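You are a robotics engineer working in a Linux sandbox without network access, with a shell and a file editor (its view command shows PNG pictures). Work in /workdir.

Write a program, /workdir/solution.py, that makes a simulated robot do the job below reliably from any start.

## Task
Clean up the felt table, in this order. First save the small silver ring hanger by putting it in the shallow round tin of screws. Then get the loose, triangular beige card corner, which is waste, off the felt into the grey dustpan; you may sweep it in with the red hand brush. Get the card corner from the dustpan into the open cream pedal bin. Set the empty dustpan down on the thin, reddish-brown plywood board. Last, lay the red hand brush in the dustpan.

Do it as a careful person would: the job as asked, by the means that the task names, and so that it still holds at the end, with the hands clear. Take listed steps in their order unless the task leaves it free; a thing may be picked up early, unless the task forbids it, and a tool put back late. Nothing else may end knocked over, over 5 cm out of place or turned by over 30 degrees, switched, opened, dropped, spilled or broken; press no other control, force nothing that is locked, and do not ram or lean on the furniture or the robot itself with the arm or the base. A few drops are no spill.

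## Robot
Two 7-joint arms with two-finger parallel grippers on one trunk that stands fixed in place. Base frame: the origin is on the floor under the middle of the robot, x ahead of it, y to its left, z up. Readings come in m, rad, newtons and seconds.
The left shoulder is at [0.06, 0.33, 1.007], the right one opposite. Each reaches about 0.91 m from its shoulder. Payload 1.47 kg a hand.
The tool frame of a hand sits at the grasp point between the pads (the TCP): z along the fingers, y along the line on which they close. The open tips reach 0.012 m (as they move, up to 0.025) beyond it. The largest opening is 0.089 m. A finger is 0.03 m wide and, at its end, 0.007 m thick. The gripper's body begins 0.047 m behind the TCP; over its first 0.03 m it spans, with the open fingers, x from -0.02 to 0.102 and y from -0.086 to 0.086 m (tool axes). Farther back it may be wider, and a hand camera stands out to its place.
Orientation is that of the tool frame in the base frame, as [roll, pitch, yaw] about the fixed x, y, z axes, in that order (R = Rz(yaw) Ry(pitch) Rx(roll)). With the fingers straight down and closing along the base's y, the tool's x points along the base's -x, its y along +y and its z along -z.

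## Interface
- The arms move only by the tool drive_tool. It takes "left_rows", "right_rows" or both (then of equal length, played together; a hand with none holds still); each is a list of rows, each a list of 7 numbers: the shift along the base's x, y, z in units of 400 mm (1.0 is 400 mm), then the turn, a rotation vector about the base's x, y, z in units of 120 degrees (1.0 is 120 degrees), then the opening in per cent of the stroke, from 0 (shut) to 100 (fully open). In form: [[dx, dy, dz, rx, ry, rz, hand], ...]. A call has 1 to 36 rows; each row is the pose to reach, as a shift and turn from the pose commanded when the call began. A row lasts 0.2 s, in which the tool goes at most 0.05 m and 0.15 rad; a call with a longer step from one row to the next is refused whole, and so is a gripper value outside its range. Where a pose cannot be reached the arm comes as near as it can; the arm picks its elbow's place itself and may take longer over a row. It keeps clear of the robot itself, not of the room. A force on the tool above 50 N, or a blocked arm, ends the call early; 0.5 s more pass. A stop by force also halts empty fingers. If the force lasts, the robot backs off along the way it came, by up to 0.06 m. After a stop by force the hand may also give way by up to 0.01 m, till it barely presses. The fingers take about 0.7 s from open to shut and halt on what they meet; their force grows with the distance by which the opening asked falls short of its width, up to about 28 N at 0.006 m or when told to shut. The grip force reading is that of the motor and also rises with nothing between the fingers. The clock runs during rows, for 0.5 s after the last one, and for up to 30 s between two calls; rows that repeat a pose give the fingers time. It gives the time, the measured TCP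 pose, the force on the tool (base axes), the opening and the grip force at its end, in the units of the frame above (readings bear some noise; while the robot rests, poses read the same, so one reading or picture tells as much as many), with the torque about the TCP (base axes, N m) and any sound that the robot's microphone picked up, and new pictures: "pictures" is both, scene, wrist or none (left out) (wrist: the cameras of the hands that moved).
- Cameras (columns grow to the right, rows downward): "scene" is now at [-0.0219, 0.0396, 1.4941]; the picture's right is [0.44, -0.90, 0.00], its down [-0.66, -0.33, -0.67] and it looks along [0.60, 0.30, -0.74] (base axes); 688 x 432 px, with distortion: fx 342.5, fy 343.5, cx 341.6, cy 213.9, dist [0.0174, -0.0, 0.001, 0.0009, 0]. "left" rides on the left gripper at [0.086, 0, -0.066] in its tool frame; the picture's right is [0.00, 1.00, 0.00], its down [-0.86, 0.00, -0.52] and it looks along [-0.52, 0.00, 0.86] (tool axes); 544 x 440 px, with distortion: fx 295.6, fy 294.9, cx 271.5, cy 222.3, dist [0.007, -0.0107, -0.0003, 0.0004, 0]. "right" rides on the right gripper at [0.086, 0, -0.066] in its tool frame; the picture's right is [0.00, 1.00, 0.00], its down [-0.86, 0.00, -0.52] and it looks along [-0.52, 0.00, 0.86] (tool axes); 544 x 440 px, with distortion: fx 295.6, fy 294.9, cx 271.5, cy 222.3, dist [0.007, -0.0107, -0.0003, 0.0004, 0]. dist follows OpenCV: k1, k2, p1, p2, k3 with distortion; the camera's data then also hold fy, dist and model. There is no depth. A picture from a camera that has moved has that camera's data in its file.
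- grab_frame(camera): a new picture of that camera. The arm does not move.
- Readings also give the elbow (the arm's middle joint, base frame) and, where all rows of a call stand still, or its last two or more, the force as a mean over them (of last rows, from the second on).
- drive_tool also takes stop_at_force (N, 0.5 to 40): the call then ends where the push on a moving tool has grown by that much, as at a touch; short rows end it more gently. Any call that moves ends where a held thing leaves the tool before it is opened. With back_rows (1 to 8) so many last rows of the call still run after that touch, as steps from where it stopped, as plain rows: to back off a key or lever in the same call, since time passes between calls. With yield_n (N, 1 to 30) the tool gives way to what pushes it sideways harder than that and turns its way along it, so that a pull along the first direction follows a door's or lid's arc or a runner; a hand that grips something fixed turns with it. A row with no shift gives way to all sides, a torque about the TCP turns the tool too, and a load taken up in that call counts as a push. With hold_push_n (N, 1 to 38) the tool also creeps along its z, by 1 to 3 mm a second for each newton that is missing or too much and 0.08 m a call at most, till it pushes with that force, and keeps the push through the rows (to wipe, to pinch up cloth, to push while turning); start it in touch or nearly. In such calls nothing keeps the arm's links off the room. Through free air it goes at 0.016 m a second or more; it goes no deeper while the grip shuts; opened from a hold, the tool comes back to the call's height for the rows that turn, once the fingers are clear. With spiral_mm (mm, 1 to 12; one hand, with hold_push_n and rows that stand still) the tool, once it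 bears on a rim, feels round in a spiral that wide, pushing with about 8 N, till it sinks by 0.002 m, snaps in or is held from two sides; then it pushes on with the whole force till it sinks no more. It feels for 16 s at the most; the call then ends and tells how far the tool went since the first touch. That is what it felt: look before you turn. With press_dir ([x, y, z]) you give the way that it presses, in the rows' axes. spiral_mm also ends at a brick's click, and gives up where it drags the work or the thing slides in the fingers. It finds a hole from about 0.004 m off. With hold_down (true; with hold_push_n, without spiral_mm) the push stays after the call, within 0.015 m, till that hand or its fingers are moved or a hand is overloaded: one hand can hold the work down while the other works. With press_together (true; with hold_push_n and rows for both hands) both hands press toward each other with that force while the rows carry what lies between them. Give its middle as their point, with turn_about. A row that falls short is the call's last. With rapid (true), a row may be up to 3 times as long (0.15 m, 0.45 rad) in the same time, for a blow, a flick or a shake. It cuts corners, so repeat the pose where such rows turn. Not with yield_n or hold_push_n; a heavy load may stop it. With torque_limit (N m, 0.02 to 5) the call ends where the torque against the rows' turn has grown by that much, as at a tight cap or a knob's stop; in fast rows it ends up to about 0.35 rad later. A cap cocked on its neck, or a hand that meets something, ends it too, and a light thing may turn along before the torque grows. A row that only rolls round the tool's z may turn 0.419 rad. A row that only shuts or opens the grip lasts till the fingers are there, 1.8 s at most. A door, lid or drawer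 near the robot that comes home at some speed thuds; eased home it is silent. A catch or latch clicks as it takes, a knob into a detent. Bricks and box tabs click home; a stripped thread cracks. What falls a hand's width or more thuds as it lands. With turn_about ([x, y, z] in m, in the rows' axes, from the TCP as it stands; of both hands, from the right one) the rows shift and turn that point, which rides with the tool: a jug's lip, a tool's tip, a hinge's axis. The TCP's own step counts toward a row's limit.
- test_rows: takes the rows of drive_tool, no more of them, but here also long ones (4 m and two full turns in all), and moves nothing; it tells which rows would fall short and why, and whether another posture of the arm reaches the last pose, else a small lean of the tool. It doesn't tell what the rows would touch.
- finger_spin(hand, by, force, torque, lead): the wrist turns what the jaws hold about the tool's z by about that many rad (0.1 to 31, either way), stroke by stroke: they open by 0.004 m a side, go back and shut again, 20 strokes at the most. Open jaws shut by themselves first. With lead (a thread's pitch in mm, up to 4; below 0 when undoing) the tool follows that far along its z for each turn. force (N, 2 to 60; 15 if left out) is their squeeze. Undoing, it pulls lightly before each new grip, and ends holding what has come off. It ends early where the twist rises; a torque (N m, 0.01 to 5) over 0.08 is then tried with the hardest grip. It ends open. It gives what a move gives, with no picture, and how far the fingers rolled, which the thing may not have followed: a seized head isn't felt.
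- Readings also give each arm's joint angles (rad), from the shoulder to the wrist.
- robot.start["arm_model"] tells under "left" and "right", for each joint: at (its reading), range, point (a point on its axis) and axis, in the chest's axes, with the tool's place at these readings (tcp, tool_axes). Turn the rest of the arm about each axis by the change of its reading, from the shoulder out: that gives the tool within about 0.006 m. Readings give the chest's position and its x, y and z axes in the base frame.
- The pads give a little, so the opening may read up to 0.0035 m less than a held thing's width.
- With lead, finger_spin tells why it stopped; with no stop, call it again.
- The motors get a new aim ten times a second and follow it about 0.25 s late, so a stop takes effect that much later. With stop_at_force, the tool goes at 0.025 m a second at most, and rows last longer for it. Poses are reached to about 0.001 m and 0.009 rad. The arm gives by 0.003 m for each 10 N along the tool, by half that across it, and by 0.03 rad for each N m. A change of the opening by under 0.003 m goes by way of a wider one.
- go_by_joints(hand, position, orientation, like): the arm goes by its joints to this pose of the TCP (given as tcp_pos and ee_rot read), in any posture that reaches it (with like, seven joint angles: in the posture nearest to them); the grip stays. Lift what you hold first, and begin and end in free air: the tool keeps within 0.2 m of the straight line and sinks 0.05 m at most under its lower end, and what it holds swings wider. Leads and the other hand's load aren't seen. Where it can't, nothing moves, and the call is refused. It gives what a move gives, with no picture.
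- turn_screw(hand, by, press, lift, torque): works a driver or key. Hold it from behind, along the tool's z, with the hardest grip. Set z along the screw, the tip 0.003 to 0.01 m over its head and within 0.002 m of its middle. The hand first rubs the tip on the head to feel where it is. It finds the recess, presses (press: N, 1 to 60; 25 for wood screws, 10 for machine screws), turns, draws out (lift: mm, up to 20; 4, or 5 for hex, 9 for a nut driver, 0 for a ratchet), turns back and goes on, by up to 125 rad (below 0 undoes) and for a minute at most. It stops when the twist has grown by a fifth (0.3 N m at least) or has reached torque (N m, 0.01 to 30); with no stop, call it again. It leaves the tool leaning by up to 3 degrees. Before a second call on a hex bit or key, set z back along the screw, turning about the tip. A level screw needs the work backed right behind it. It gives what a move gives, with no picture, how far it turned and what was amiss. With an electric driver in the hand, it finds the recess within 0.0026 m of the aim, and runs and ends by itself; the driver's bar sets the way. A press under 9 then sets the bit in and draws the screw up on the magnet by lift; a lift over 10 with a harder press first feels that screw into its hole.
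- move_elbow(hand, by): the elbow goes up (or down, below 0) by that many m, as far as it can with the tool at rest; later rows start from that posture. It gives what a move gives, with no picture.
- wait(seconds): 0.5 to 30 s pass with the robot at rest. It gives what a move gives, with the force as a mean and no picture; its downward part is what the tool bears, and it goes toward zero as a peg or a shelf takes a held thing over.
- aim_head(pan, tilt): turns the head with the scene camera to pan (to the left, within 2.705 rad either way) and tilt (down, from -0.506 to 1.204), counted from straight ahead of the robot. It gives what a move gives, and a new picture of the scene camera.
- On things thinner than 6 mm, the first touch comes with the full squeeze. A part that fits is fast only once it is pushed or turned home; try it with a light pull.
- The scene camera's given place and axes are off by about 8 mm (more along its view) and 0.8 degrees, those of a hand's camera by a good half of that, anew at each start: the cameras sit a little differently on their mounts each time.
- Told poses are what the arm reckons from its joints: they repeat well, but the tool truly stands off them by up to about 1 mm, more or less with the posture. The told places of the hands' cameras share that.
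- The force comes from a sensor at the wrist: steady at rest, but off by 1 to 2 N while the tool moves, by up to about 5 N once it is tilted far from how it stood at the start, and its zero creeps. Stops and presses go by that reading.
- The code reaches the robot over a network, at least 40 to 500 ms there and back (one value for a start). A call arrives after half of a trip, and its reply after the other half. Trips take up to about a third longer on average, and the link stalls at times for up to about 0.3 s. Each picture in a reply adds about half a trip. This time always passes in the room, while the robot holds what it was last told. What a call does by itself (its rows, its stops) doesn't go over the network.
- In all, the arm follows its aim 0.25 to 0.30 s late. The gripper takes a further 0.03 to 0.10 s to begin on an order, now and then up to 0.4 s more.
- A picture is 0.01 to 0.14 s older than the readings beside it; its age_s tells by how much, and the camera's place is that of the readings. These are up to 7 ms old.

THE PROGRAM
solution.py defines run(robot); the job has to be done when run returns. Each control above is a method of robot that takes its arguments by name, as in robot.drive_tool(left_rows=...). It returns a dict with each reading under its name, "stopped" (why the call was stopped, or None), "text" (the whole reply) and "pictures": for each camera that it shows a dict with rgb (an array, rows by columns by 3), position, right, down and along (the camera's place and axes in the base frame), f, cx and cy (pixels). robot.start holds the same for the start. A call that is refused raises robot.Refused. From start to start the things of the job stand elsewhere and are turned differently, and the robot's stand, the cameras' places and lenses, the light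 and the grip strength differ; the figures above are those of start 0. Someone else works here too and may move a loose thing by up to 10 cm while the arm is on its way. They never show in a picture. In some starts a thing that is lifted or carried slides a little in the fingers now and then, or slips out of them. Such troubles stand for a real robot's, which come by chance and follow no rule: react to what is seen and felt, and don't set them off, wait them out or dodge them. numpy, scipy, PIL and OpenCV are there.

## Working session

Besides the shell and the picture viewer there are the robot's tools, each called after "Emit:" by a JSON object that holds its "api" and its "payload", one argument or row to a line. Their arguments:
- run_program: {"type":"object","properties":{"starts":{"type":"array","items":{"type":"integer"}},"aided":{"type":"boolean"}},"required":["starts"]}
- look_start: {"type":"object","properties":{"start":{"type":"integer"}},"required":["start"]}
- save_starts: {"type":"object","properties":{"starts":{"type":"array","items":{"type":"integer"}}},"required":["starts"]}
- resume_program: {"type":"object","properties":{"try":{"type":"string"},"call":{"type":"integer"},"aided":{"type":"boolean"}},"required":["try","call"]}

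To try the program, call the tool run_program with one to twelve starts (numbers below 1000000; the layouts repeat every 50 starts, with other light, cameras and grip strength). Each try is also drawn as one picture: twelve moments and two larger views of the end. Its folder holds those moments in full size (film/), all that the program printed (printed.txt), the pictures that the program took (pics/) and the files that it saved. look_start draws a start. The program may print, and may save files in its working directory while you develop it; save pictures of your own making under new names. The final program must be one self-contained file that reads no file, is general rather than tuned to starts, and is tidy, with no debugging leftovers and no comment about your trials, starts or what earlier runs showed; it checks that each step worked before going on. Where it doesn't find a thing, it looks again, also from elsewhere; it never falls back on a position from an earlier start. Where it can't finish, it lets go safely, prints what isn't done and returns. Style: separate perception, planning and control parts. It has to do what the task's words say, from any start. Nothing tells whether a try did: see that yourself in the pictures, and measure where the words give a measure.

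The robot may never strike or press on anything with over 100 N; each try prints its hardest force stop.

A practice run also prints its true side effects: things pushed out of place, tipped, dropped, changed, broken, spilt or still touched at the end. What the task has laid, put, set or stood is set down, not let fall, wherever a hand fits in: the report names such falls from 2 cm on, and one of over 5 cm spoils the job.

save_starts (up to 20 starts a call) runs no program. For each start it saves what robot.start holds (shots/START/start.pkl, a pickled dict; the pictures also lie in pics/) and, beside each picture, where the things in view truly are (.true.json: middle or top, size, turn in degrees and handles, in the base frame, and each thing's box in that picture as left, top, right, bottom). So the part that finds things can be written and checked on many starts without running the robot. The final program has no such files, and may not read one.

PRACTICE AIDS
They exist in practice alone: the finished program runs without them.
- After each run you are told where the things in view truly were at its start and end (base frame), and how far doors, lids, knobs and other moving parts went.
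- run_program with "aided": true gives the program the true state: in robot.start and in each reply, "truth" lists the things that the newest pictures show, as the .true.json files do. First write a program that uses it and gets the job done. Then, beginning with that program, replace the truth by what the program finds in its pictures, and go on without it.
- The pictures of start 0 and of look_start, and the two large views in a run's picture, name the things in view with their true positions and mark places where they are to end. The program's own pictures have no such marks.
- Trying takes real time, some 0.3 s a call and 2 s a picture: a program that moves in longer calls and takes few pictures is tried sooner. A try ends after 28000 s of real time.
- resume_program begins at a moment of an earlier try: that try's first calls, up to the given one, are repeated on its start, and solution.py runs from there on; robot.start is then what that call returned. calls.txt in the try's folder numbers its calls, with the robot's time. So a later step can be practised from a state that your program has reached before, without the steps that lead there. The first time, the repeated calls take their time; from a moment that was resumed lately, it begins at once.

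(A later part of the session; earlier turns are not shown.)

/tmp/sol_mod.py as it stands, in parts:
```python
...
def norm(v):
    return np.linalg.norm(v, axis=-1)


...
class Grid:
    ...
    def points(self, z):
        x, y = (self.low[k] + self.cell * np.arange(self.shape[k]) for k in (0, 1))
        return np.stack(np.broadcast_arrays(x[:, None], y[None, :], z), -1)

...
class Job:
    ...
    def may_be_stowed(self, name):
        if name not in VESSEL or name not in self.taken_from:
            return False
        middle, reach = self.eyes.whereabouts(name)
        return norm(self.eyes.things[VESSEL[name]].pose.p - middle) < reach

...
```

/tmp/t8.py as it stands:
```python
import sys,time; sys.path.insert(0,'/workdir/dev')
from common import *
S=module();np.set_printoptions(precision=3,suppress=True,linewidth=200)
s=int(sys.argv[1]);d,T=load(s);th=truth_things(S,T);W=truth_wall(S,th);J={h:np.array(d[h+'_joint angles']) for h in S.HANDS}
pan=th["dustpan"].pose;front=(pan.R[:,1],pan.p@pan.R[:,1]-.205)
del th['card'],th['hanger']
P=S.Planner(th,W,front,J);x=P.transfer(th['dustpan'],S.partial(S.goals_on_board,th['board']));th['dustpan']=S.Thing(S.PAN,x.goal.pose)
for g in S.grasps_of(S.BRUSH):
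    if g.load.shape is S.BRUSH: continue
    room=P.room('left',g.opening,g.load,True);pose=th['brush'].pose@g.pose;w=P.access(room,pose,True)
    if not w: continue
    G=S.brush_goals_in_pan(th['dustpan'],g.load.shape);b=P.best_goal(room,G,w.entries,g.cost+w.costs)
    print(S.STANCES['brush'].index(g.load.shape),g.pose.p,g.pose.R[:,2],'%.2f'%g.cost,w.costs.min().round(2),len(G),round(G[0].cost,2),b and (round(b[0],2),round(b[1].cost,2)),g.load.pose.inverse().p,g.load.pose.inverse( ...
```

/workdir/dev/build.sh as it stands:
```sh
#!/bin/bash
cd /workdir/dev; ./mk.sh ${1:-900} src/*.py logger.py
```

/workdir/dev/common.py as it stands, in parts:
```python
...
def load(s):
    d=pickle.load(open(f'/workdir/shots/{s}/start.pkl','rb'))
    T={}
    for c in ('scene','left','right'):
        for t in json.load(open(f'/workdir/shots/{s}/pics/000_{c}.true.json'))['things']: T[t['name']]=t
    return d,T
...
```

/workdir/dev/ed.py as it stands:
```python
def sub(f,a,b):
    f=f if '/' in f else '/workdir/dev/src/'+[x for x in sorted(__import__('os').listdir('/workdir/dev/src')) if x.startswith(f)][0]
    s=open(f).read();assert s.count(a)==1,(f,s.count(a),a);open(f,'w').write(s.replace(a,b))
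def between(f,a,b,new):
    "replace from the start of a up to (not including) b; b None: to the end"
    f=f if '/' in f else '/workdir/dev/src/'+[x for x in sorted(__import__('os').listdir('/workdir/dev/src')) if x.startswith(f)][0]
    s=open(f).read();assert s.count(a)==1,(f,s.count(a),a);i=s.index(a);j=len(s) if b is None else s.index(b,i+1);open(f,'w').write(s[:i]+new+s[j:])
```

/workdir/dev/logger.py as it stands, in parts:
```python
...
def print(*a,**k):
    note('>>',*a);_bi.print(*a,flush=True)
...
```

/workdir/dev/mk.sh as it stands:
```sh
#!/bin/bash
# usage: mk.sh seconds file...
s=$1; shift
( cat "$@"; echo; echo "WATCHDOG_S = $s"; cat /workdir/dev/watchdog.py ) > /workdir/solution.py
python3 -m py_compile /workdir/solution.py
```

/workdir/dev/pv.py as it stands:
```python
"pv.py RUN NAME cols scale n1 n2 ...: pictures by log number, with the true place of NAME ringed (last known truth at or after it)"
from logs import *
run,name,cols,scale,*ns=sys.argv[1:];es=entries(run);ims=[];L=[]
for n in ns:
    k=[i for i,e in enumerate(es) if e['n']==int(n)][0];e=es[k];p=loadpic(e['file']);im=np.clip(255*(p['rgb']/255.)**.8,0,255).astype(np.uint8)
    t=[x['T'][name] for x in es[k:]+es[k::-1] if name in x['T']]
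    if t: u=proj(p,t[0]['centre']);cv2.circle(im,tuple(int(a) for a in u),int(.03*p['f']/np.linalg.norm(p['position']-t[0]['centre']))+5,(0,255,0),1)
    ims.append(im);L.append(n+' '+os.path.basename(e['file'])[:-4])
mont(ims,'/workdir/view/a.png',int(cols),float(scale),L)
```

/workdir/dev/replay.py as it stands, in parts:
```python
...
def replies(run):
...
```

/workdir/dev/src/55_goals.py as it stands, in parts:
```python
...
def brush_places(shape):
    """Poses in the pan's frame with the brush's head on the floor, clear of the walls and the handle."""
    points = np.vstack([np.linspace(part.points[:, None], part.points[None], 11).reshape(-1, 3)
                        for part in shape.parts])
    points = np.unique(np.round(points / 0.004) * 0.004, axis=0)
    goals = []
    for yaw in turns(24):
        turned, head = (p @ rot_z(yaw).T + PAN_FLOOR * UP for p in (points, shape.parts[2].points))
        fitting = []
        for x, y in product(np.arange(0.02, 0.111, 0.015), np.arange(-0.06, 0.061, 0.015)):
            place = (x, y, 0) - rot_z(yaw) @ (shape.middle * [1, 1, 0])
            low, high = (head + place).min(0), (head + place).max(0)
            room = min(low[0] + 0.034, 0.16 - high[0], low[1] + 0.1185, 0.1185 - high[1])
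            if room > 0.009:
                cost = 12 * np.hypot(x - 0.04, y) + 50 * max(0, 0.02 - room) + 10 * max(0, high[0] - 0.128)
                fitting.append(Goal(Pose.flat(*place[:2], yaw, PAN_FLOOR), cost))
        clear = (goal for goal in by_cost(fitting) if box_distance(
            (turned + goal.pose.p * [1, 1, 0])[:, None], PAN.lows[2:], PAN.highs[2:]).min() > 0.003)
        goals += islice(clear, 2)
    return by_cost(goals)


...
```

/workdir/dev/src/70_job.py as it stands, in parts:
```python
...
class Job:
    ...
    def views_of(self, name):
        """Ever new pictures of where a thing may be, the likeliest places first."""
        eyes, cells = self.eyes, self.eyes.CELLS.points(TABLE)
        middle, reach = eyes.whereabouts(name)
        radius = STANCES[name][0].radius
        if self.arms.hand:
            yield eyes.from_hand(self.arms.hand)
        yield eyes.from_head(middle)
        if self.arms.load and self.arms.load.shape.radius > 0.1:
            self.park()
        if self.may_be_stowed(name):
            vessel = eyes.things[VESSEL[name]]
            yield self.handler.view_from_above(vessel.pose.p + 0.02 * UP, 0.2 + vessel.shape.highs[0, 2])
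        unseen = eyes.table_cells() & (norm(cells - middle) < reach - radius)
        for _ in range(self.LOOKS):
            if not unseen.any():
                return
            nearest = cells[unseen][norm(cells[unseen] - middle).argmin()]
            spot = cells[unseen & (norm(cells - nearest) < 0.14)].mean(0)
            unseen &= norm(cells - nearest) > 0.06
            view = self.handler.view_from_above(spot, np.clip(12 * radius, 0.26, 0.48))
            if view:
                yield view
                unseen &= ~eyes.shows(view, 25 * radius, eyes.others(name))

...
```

View /workdir/runs/021_start8/film.png

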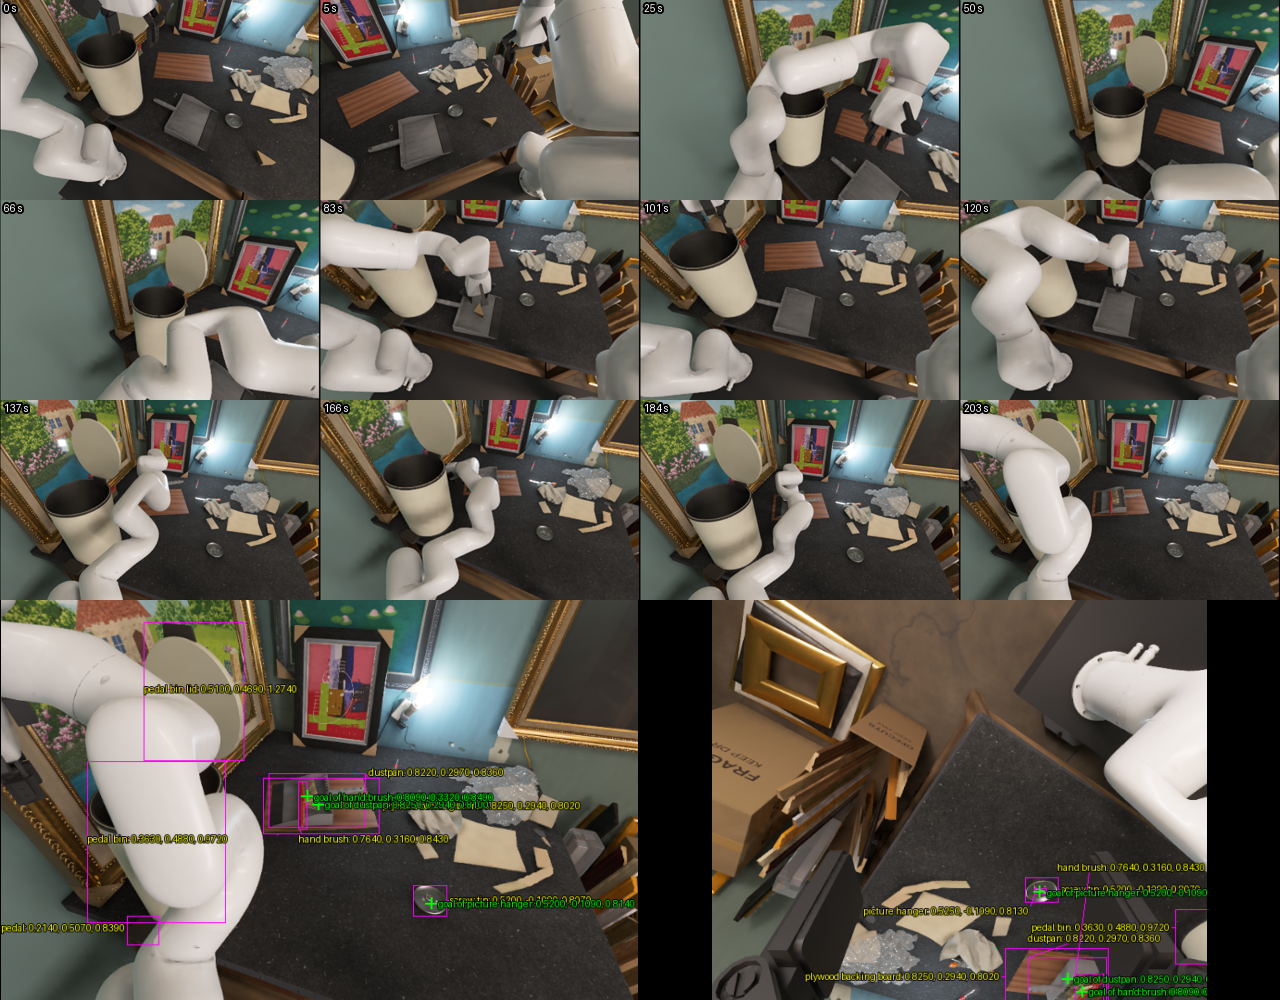

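```bash
cd /workdir/dev; export OMP_NUM_THREADS=1; python - <<'EOF'
from ed import *
sub('55','part.points[None], 11)','part.points[None], 31)')
EOF
timeout 300 python /tmp/t8.py 8 | cut -c1-130 | grep -v None;  timeout 300 python /tmp/t8.py 35 | cut -c1-130| grep -v None | head -4; grep -n "grab_\|aim_h" ../runs/021_start24/log.txt | sed -n 16,26p | cut -c1-40 | tr '\n' ' '; python pv.py 021_start24 card 3 .8 68 69 72 2>&1 | tail -1
```

```text
2 [-0.04  -0.013  0.069] [ 0.     0.866 -0.5  ] 2.27 1.05 8 0.75 (np.float64(4.95), np.float64(0.75)) [-0.04   0.061  0.033] [ 0. 
2 [-0.04  -0.013  0.069] [ 0.     0.866 -0.5  ] 2.27 0.94 8 0.75 (np.float64(4.88), np.float64(0.75)) [-0.04   0.061  0.033] [ 0. 
2 [-0.044 -0.013  0.068] [ 0.259  0.837 -0.483] 2.31 0.67 8 0.75 (np.float64(6.65), np.float64(0.75)) [-0.044  0.061  0.032] [ 0.2
2 [-0.044 -0.013  0.068] [ 0.259  0.837 -0.483] 2.31 0.45 8 0.75 (np.float64(6.39), np.float64(0.75)) [-0.044  0.061  0.032] [ 0.2
2 [-0.04  -0.013  0.069] [ 0.     0.866 -0.5  ] 2.27 0.4 8 0.75 (np.float64(3.78), np.float64(0.75)) [-0.04   0.061  0.033] [ 0. -
2 [-0.04  -0.013  0.069] [ 0.     0.866 -0.5  ] 2.27 0.35 8 0.75 (np.float64(3.7), np.float64(0.75)) [-0.04   0.061  0.033] [ 0. -
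2 [-0.036 -0.013  0.068] [-0.259  0.837 -0.483] 2.31 0.14 8 0.75 (np.float64(3.92), np.float64(0.91)) [-0.036  0.061  0.032] [-0.2
2 [-0.044 -0.013  0.068] [ 0.259  0.837 -0.483] 2.31 1.81 8 0.75 (np.float64(5.29), np.float64(0.75)) [-0.044  0.061  0.032] [ 0.2
86: 53    0.0 grab_ left 97: 61    0.0 grab_ left 100: 63    0.0 grab_ left 102: 64  128.4 aim_h  108: 68    0.0 grab_ left 111: 69  139.0 aim_h  119: 74    0.0 grab_ left 125: 77    0.0 grab_ left 131: 80    0.0 grab_ left 139: 84    0.0 grab_ left 150: 91    0.0 grab_ left IndexError: list index out of range
```

```bash
cd /workdir/dev; export OMP_NUM_THREADS=1; sed -i 's/k=\[i for i,e in enumerate(es) if e\[.n.\]==int(n)\]\[0\]/k=[i for i,e in enumerate(es) if e["n"]>=int(n)][0]/' pv.py; python pv.py 021_start24 card 3 .8 68 74 77 2>&1 | tail -1
```

```text
(no output)
```

View /workdir/view/a.png

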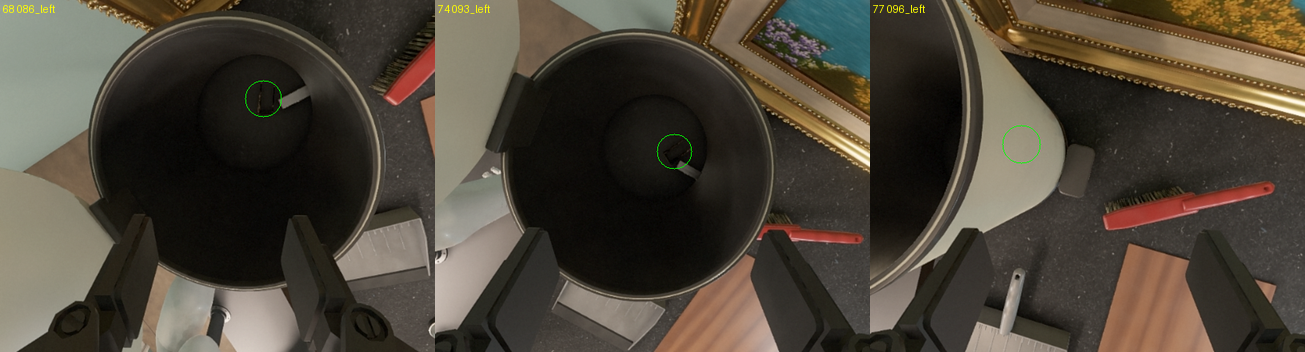

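```bash
cd /workdir/dev; python - <<'EOF'
from ed import *
sub('70','''        for _ in range(self.LOOKS):
''','''        for _ in range(2 if name in self.set_down and self.may_be_stowed(name) else self.LOOKS):
''')
EOF
./build.sh 1200
```

```text
(no output)
```

Emit:
{"api": "run_program", "payload": {
  "starts": [13,14,15,16,17,18,19,20],
  "aided": true
}}

```text
start 13: the program ran to its end; ended at 240 s after 127 calls; force stops 0; side effects: none; picture: runs/022_start13/film.png
truly, at the start (base frame, m): picture hanger middle [0.489, 0.28, 0.807], turned 0.0 degrees; screw tin middle [0.555, -0.143, 0.807], turned -58.0 degrees; card corner middle [0.305, -0.044, 0.813], turned -38.0 degrees; dustpan middle [0.37, 0.187, 0.832], turned -90.0 degrees; pedal bin middle [0.34, 0.51, 0.972], turned 0.0 degrees; plywood backing board middle [0.756, 0.259, 0.802], turned 15.0 degrees; hand brush middle [0.627, 0.49, 0.839], turned -6.0 degrees; pedal bin lid middle [0.34, 0.658, 1.274], turned to 94.0 degrees (shut 0.0, open 94.0)
truly, at the end (base frame, m): picture hanger middle [0.559, -0.141, 0.812], turned -30.0 degrees; screw tin middle [0.555, -0.143, 0.807], turned -58.0 degrees; dustpan middle [0.752, 0.258, 0.836], turned -165.0 degrees; pedal bin middle [0.34, 0.51, 0.972], turned 0.0 degrees; plywood backing board middle [0.756, 0.259, 0.802], turned 15.0 degrees; hand brush middle [0.739, 0.235, 0.846], turned 150.0 degrees; pedal bin lid middle [0.34, 0.658, 1.274], turned to 94.0 degrees (shut 0.0, open 94.0); pedal middle [0.34, 0.36, 0.839], turned to -0.0 degrees (shut 0.0, open 6.0)
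truly, parts that move: pedal bin lid turns from 0 (shut) to 94 (open) degrees: 94 at the start, 94 to 94 on the way, 94 at the end; pedal turns from 0 (shut) to 6 (open) degrees: -0 at the start, -0 to -0 on the way, -0 at the end; stapler base turns from 170 (shut) to 0 (open) degrees: 0.1 at the start, 0.1 to 0.1 on the way, 0.1 at the end; stapler handle turns from 0 (shut) to 8 (open) degrees: -0 at the start, -0 to -0 on the way, -0 at the end
The table is cleaned up.

start 14: the program ran to its end; ended at 216 s after 139 calls; force stops 0; side effects: none; picture: runs/022_start14/film.png
truly, at the start (base frame, m): picture hanger middle [0.489, 0.48, 0.807], turned 0.0 degrees; screw tin middle [0.442, 0.097, 0.807], turned -27.0 degrees; card corner middle [0.401, -0.086, 0.813], turned -57.0 degrees; dustpan middle [0.37, 0.388, 0.832], turned -90.0 degrees; pedal bin middle [0.335, 0.726, 0.972], turned -172.0 degrees; plywood backing board middle [0.773, 0.507, 0.802], turned -106.0 degrees; hand brush middle [0.82, 0.846, 0.839], turned -155.0 degrees; pedal bin lid middle [0.356, 0.58, 1.274], turned to 94.0 degrees (shut 0.0, open 94.0)
truly, at the end (base frame, m): picture hanger middle [0.449, 0.097, 0.813], turned -32.0 degrees; screw tin middle [0.442, 0.097, 0.807], turned -27.0 degrees; dustpan middle [0.771, 0.507, 0.836], turned 75.0 degrees; pedal bin middle [0.335, 0.726, 0.972], turned -172.0 degrees; plywood backing board middle [0.773, 0.507, 0.802], turned -106.0 degrees; hand brush middle [0.829, 0.527, 0.846], turned 164.0 degrees; pedal bin lid middle [0.356, 0.58, 1.274], turned to 94.0 degrees (shut 0.0, open 94.0)
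truly, parts that move: pedal bin lid turns from 0 (shut) to 94 (open) degrees: 94 at the start, 94 to 94 on the way, 94 at the end; stapler base turns from 170 (shut) to 0 (open) degrees: 0.2 at the start, 0.2 to 0.2 on the way, 0.2 at the end; stapler handle turns from 0 (shut) to 8 (open) degrees: -0 at the start, -0 to -0 on the way, -0 at the end; pedal turns from 0 (shut) to 6 (open) degrees: -0 at the start, -0 to -0 on the way, -0 at the end
Trying again: the arm does not take a posture.
The table is cleaned up.

start 15: the program ran to its end; ended at 253 s after 154 calls; force stops 0; side effects: none; picture: runs/022_start15/film.png
truly, at the start (base frame, m): picture hanger middle [0.69, 0.18, 0.807], turned 0.0 degrees; screw tin middle [0.713, -0.233, 0.807], turned -109.0 degrees; card corner middle [0.591, -0.409, 0.813], turned -73.0 degrees; dustpan middle [0.57, 0.088, 0.832], turned -90.0 degrees; pedal bin middle [0.513, 0.468, 0.972], turned 167.0 degrees; plywood backing board middle [0.9, 0.15, 0.802], turned -90.0 degrees; hand brush middle [0.809, 0.483, 0.839], turned -139.0 degrees; pedal bin lid middle [0.481, 0.323, 1.274], turned to 94.0 degrees (shut 0.0, open 94.0)
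truly, at the end (base frame, m): screw tin middle [0.713, -0.233, 0.807], turned -109.0 degrees; dustpan middle [0.881, 0.17, 0.836], turned -89.0 degrees; pedal bin middle [0.513, 0.468, 0.972], turned 167.0 degrees; plywood backing board middle [0.9, 0.15, 0.802], turned -90.0 degrees; hand brush middle [0.93, 0.121, 0.847], turned 161.0 degrees; pedal bin lid middle [0.481, 0.323, 1.274], turned to 94.0 degrees (shut 0.0, open 94.0)
truly, parts that move: pedal bin lid turns from 0 (shut) to 94 (open) degrees: 94 at the start, 94 to 94 on the way, 94 at the end; stapler handle turns from 0 (shut) to 8 (open) degrees: -0 at the start, -0 to -0 on the way, -0 at the end; stapler base turns from 170 (shut) to 0 (open) degrees: 0.2 at the start, 0.2 to 0.2 on the way, 0.2 at the end; pedal turns from 0 (shut) to 6 (open) degrees: -0 at the start, -0 to -0 on the way, -0 at the end
relay hanger direct 4.3 None 0s
Trying again: the way down is not free.
The table is cleaned up.

start 16: the program ran to its end; ended at 270 s after 150 calls; force stops 0; side effects: none; picture: runs/022_start16/film.png
truly, at the start (base frame, m): picture hanger middle [0.489, 0.28, 0.807], turned 0.0 degrees; screw tin middle [0.509, -0.139, 0.807], turned -85.0 degrees; card corner middle [0.406, -0.14, 0.813], turned 14.0 degrees; dustpan middle [0.37, 0.188, 0.832], turned -90.0 degrees; pedal bin middle [0.398, 0.565, 0.972], turned 78.0 degrees; plywood backing board middle [0.7, 0.25, 0.802], turned -90.0 degrees; hand brush middle [0.818, 0.587, 0.839], turned -57.0 degrees; pedal bin lid middle [0.253, 0.595, 1.274], turned to 94.0 degrees (shut 0.0, open 94.0)
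truly, at the end (base frame, m): picture hanger middle [0.511, -0.139, 0.813], turned -35.0 degrees; screw tin middle [0.509, -0.139, 0.807], turned -85.0 degrees; dustpan middle [0.698, 0.25, 0.836], turned 90.0 degrees; pedal bin middle [0.398, 0.565, 0.972], turned 78.0 degrees; plywood backing board middle [0.7, 0.25, 0.802], turned -90.0 degrees; hand brush middle [0.744, 0.281, 0.846], turned 166.0 degrees; pedal bin lid middle [0.253, 0.595, 1.274], turned to 94.0 degrees (shut 0.0, open 94.0)
truly, parts that move: pedal bin lid turns from 0 (shut) to 94 (open) degrees: 94 at the start, 94 to 94 on the way, 94 at the end; pedal turns from 0 (shut) to 6 (open) degrees: -0 at the start, -0 to -0 on the way, -0 at the end; stapler base turns from 170 (shut) to 0 (open) degrees: 0.2 at the start, 0.2 to 0.2 on the way, 0.2 at the end; stapler handle turns from 0 (shut) to 8 (open) degrees: -0 at the start, -0 to -0 on the way, -0 at the end
The table is cleaned up.

start 17: the program ran to its end; ended at 225 s after 135 calls; force stops 0; side effects: none; picture: runs/022_start17/film.png
truly, at the start (base frame, m): picture hanger middle [0.489, 0.33, 0.807], turned 0.0 degrees; screw tin middle [0.445, -0.064, 0.807], turned 167.0 degrees; card corner middle [0.281, -0.125, 0.813], turned 3.0 degrees; dustpan middle [0.37, 0.238, 0.832], turned -90.0 degrees; pedal bin middle [0.367, 0.601, 0.972], turned 165.0 degrees; plywood backing board middle [0.743, 0.344, 0.802], turned 7.0 degrees; hand brush middle [0.932, 0.649, 0.839], turned 157.0 degrees; pedal bin lid middle [0.328, 0.458, 1.274], turned to 94.0 degrees (shut 0.0, open 94.0)
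truly, at the end (base frame, m): picture hanger middle [0.449, -0.062, 0.813], turned -55.0 degrees; screw tin middle [0.445, -0.064, 0.807], turned 167.0 degrees; dustpan middle [0.74, 0.342, 0.836], turned -173.0 degrees; pedal bin middle [0.367, 0.601, 0.972], turned 165.0 degrees; plywood backing board middle [0.743, 0.344, 0.802], turned 7.0 degrees; hand brush middle [0.725, 0.331, 0.846], turned 139.0 degrees; pedal bin lid middle [0.328, 0.458, 1.274], turned to 94.0 degrees (shut 0.0, open 94.0)
truly, parts that move: pedal bin lid turns from 0 (shut) to 94 (open) degrees: 94 at the start, 94 to 94 on the way, 94 at the end; stapler base turns from 170 (shut) to 0 (open) degrees: 0.2 at the start, 0.2 to 0.2 on the way, 0.2 at the end; stapler handle turns from 0 (shut) to 8 (open) degrees: -0 at the start, -0 to -0 on the way, -0 at the end; pedal turns from 0 (shut) to 6 (open) degrees: -0 at the start, -0 to -0 on the way, -0 at the end
relay brush direct 4.1 None 0s
The table is cleaned up.

start 18: the program ran to its end; ended at 286 s after 150 calls; force stops 0; side effects: none; picture: runs/022_start18/film.png
truly, at the start (base frame, m): picture hanger middle [0.489, 0.48, 0.807], turned 0.0 degrees; screw tin middle [0.537, 0.093, 0.807], turned -169.0 degrees; card corner middle [0.228, 0.114, 0.813], turned -175.0 degrees; dustpan middle [0.37, 0.388, 0.832], turned -90.0 degrees; pedal bin middle [0.324, 0.745, 0.972], turned 82.0 degrees; plywood backing board middle [0.7, 0.45, 0.802], turned -90.0 degrees
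truly, at the end (base frame, m): picture hanger middle [0.541, 0.096, 0.813], turned -23.0 degrees; screw tin middle [0.537, 0.093, 0.807], turned -169.0 degrees; dustpan middle [0.7, 0.448, 0.836], turned 89.0 degrees; pedal bin middle [0.324, 0.745, 0.972], turned 82.0 degrees; plywood backing board middle [0.7, 0.45, 0.802], turned -90.0 degrees; hand brush middle [0.718, 0.465, 0.846], turned 134.0 degrees; pedal bin lid middle [0.178, 0.767, 1.274], turned to 94.0 degrees (shut 0.0, open 94.0)
truly, parts that move: pedal turns from 0 (shut) to 6 (open) degrees: -0 at the start, -0 to -0 on the way, -0 at the end; stapler base turns from 170 (shut) to 0 (open) degrees: 0.2 at the start, 0.2 to 0.2 on the way, 0.2 at the end; stapler handle turns from 0 (shut) to 8 (open) degrees: -0 at the start, -0 to -0 on the way, -0 at the end; pedal bin lid turns from 0 (shut) to 94 (open) degrees: 94 at the start, 94 to 94 on the way, 94 at the end
Trying again: the brush slipped out of the fingers.
The table is cleaned up.

start 19: the program ran to its end; ended at 192 s after 122 calls; force stops 0; side effects: none; picture: runs/022_start19/film.png
truly, at the start (base frame, m): picture hanger middle [0.539, 0.33, 0.807], turned 0.0 degrees; screw tin middle [0.499, -0.002, 0.807], turned 90.0 degrees; card corner middle [0.294, -0.045, 0.813], turned -149.0 degrees; dustpan middle [0.42, 0.238, 0.832], turned -90.0 degrees; pedal bin middle [0.323, 0.633, 0.972], turned 87.0 degrees; plywood backing board middle [0.75, 0.3, 0.802], turned -90.0 degrees; hand brush middle [0.682, 0.527, 0.839], turned 179.0 degrees; pedal bin lid middle [0.175, 0.641, 1.274], turned to 94.0 degrees (shut 0.0, open 94.0)
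truly, at the end (base frame, m): picture hanger middle [0.5, -0.002, 0.814], turned -14.0 degrees; screw tin middle [0.499, -0.002, 0.807], turned 90.0 degrees; dustpan middle [0.744, 0.299, 0.836], turned 91.0 degrees; pedal bin middle [0.323, 0.633, 0.972], turned 87.0 degrees; plywood backing board middle [0.75, 0.3, 0.802], turned -90.0 degrees; hand brush middle [0.759, 0.318, 0.846], turned 136.0 degrees; pedal bin lid middle [0.175, 0.641, 1.274], turned to 94.0 degrees (shut 0.0, open 94.0)
truly, parts that move: pedal bin lid turns from 0 (shut) to 94 (open) degrees: 94 at the start, 94 to 94 on the way, 94 at the end; pedal turns from 0 (shut) to 6 (open) degrees: -0 at the start, -0 to -0 on the way, -0 at the end; stapler base turns from 170 (shut) to 0 (open) degrees: 0.2 at the start, 0.2 to 0.2 on the way, 0.2 at the end; stapler handle turns from 0 (shut) to 8 (open) degrees: -0 at the start, -0 to -0 on the way, -0 at the end
The table is cleaned up.

start 20: the program ran to its end; ended at 279 s after 142 calls; force stops 0; side effects: none; picture: runs/022_start20/film.png
truly, at the start (base frame, m): picture hanger middle [0.489, 0.28, 0.807], turned 0.0 degrees; screw tin middle [0.541, -0.061, 0.807], turned 125.0 degrees; card corner middle [0.369, -0.226, 0.813], turned -81.0 degrees; dustpan middle [0.37, 0.188, 0.832], turned -90.0 degrees; pedal bin middle [0.283, 0.567, 0.972], turned 87.0 degrees; plywood backing board middle [0.7, 0.25, 0.802], turned -90.0 degrees; hand brush middle [0.673, 0.553, 0.839], turned -167.0 degrees; pedal bin lid middle [0.135, 0.576, 1.274], turned to 94.0 degrees (shut 0.0, open 94.0)
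truly, at the end (base frame, m): picture hanger middle [0.541, -0.057, 0.811], turned -31.0 degrees; screw tin middle [0.541, -0.061, 0.807], turned 125.0 degrees; dustpan middle [0.696, 0.248, 0.836], turned 90.0 degrees; pedal bin middle [0.283, 0.567, 0.972], turned 86.0 degrees; plywood backing board middle [0.7, 0.25, 0.802], turned -90.0 degrees; hand brush middle [0.677, 0.265, 0.846], turned 45.0 degrees; pedal bin lid middle [0.135, 0.576, 1.274], turned to 94.0 degrees (shut 0.0, open 94.0); pedal middle [0.433, 0.558, 0.839], turned to -0.0 degrees (shut 0.0, open 6.0)
truly, parts that move: pedal bin lid turns from 0 (shut) to 94 (open) degrees: 94 at the start, 94 to 94 on the way, 94 at the end; pedal turns from 0 (shut) to 6 (open) degrees: -0 at the start, -0 to -0 on the way, -0 at the end; stapler base turns from 170 (shut) to 0 (open) degrees: 0.2 at the start, 0.2 to 0.2 on the way, 0.2 at the end; stapler handle turns from 0 (shut) to 8 (open) degrees: -0 at the start, -0 to -0 on the way, -0 at the end
The table is cleaned up.
```

```bash
cd /workdir/dev; cat > verdict.py <<'EOF'
"verdict.py RUN: last true places, each relative to its target (from the aided log)"
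import sys,glob,pickle,numpy as np
N={'picture hanger':'hanger','screw tin':'tin','card corner':'card','dustpan':'dustpan','pedal bin':'bin','plywood backing board':'board','hand brush':'brush'}
for run in sys.argv[1:]:
  for d in sorted(glob.glob('/workdir/runs/%s*'%run)):
    T={};F={};fmax=0
    with open(d+'/replies.pkl','rb') as f:
        for _ in range(5000):
            try: c,a,r=pickle.load(f)
            except EOFError: break
            for t in (r or {}).get('truth') or []:
                if t['name'] in N: T[N[t['name']]]=t;F.setdefault(N[t['name']],t)
    def rel(a,b):
        if a not in T: return '?'
        v=np.array(T[a]['centre'])-T[b]['centre'];y=np.radians(T[b]['yaw']);c,s=np.cos(y),np.sin(y)
        return '%s(%.0f %.0f z%.0f y%.0f t%.0f)'%(a[:4],1000*(c*v[0]+s*v[1]),1000*(c*v[1]-s*v[0]),1000*(T[a]['centre'][2]-.8),(T[a]['yaw']-T[b]['yaw']+180)%360-180,T[a]['tilt'])
    mv=['%s moved %.0f'%(n,1000*x) for n in('tin','bin','board') for x in [np.linalg.norm(np.array(T[n]['centre'])-F[n]['centre'])] if x>.002]
    print(d[14:],rel('hanger','tin'),rel('card','bin'),rel('dustpan','board'),rel('brush','dustpan'),*mv)
EOF
python verdict.py 022; python brief.py 022_start14 022_start15 022_start18 022_start20 022_start16| grep -v "   last"
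```

```text
022_start13 hang(0 4 z12 y28 t13) card(35 9 z37 y-42 t0) dust(-4 0 z36 y-180 t0) brus(19 19 z46 y-45 t1)
022_start14 hang(6 3 z13 y-5 t50) card(-8 -18 z27 y134 t90) dust(1 -2 z36 y-179 t0) brus(34 -51 z46 y89 t1)
022_start15 hang(-2 10 z13 y98 t50) card(-22 -40 z37 y175 t0) dust(-20 -19 z36 y1 t0) brus(50 48 z47 y-110 t0)
022_start16 hang(0 2 z13 y50 t50) card(-59 24 z37 y109 t0) dust(-0 -2 z36 y-180 t0) brus(31 -46 z46 y76 t1)
022_start17 hang(-3 -3 z13 y138 t28) card(-31 -39 z37 y-176 t0) dust(-3 -2 z36 y-180 t0) brus(16 9 z46 y-48 t0)
022_start18 hang(-4 -2 z13 y146 t26) card(35 -9 z51 y29 t90) dust(2 -0 z36 y179 t0) brus(17 -18 z46 y45 t1)
022_start19 hang(0 -1 z14 y-104 t34) card(1 -61 z37 y-157 t0) dust(1 -6 z36 y-179 t0) brus(19 -15 z46 y45 t1)
022_start20 hang(3 -2 z11 y-156 t2) card(15 -51 z37 y-111 t0) dust(2 -4 z36 y-180 t0) brus(17 19 z46 y-45 t1)
022_start14 [bin 5/1, dustpan 1/0, board 1/-0, card 4/1, tin 4/-0, brush 3/0, hanger 0/0] (l c1.3 0 0) |4 take hange ha:2/0 ha:2/0 |20 put hange ti:2/-0 ti:4/-0 |28 look hange ha:NO in tin 0.36 ha:NO ha:NO in tin 0.42 (l c0.5 0 0) |36 take card ca:3/2 ca:2/2 |45 put card du:1/0 du:NO du:1/0 |55 look card ca:2/1 (l c0.8 0 0) |56 take card ca:3/1 ca:1/1 |64 put card REFUSED go_by_joints it found no way there; nothing moved [0 >> Trying again: the arm does not take a posture. |72 put card bi:7/1 bi:2/1 #80 thud |81 look card ca:NO in bin 1200 (l c0.4 15 0) |82 take dustp du:4/-0 du:6/-1 |95 put dustp bo:NO bo:3/0 bo:NO bo:4/0 |109 look dustp du:2/-0 (l c2.0 58 0) |110 take brush br:5/-0 br:4/-0 |121 put brush du:2/-1 du:2/-0 |129 look brush br:7/0 |130 end  >> The table is cleaned up.
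022_start15 [bin 4/0, dustpan 2/1, board 7/-0, card 3/-0, tin 6/0, brush 2/-0, hanger 2/-6] (l c4.3 12 0) (None) >> relay hanger direct 4.3 None 0s |4 take hange ha:2/-3 ha:4/0 |22 put hange ti:1/0 ti:NO |30 look hange ha:NO in tin 0.45 (r c0.3 0 0) |31 take card ca:4/-0 ca:3/-0 |47 put card du:2/0 du:NO du:11/0 |56 look card ca:1/1 (l c0.5 0 0) |57 take card noroute ca:4/1 ca:2/1 |78 put card bi:3/0 bi:6/0 #90 thud |91 look card ca:NO in bin 1972 (l c1.7 15 0) |92 take dustp du:3/-0 >> Trying again: the way down is not free. (l c1.8 15 0) |101 take dustp du:3/-0 du:1/0 |111 put dustp bo:NO bo:4/0 bo:NO bo:8/1 |123 look dustp du:3/-0 (l c3.0 41 -30) |124 take brush br:1/-0 br:2/-1 |135 put brush du:2/-0 du:1/-0 |143 look brush br:1/2 |144 end  >> The table is cleaned up.
022_start18 [bin 1/0, dustpan 2/0, board 2/-0, card 1/-1, tin 2/0, brush 5/0, hanger 2/0] (l c1.2 0 0) |4 take hange ha:1/0 ha:1/0 |19 put hange ti:1/0 ti:3/0 |27 look hange ha:NO in tin 0.52 (l c0.7 15 0) |28 take card ca:6/-1 ca:6/-1 |39 put card du:3/0 du:1/0 |47 look card ca:4/0 (l c0.8 15 0) |48 take card ca:1/0 ca:2/0 |62 put card bi:1/0 bi:1/0 #70 thud |71 look card ca:NO in bin 68 ca:NO in bin 0 ca:NO in bin 0 ca:NO in bin 0 ca:NO in bin 0 (l c0.4 0 0) |84 take dustp du:3/-0 du:3/-0 |94 put dustp bo:NO bo:2/-1 bo:NO bo:2/-0 |110 look dustp du:2/0 (l c1.4 45 0) |111 take brush br:1/-1 br:1/-0 |121 put brush #122 STOP:d): the held thing left the tool; the commanded pose #122 thud >> Trying again: the brush slipped out of the fingers. |122 look brush br:2/1 (l c0.9 30 0) |123 take brush br:0/0 br:0/0 |132 put brush du:1/-0 du:1/0 |141 look brush br:2/0 |142 end  >> The table is cleaned up.
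022_start20 [bin 2/1, dustpan 1/0, board 2/-0, card 3/-2, tin 4/-0, brush 3/0, hanger 2/0] (l c1.4 0 0) |4 take hange noroute ha:2/0 ha:1/0 |23 put hange ti:3/-0 ti:4/-0 |31 look hange ha:NO in tin 0.39 ha:NO ha:NO in tin 0.48 (l c0.6 0 0) |38 take card ca:4/-2 ca:3/-2 |47 put card du:0/0 du:2/0 |56 look card ca:3/-1 (l c0.7 0 0) |57 take card ca:2/1 ca:2/1 |71 put card bi:6/1 bi:5/1 #81 thud |82 look card ca:NO in bin 2192 (l c0.4 0 0) |83 take dustp du:3/0 du:2/0 |99 put dustp bo:NO bo:5/-0 bo:NO bo:6/0 |114 look dustp du:2/0 (l c0.6 0 0) |115 take brush br:1/0 br:1/0 |125 put brush du:1/1 du:3/0 |136 look brush br:2/1 |137 end  >> The table is cleaned up.
022_start16 [bin 2/1, dustpan 0/0, board 3/-0, card 2/-3, tin 2/0, brush 8/-1, hanger 2/0] (l c1.5 0 0) |4 take hange ha:1/0 ha:2/0 |18 put hange ti:2/0 ti:3/0 |27 look hange ha:NO in tin 0.39 ha:NO ha:NO in tin 0.38 ha:NO in tin 0.39 ha:NO in tin 0.47 (l c0.4 0 0) |43 take card ca:1/1 ca:1/2 |54 put card du:1/-1 du:4/-1 |62 look card ca:1/1 (l c0.7 0 0) |63 take card ca:2/0 ca:2/1 |71 put card bi:1/1 bi:3/1 #82 thud |83 look card ca:NO in bin 2152 (l c0.4 0 0) |84 take dustp du:3/-0 du:2/-0 |95 put dustp bo:NO bo:3/-0 bo:NO bo:4/-0 |112 look dustp du:4/-0 (l c2.7 30 30) |113 take brush br:2/-1 br:1/-1 |132 put brush du:NO du:8/-0 du:3/0 |144 look brush br:4/-1 |145 end  >> The table is cleaned up.
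```

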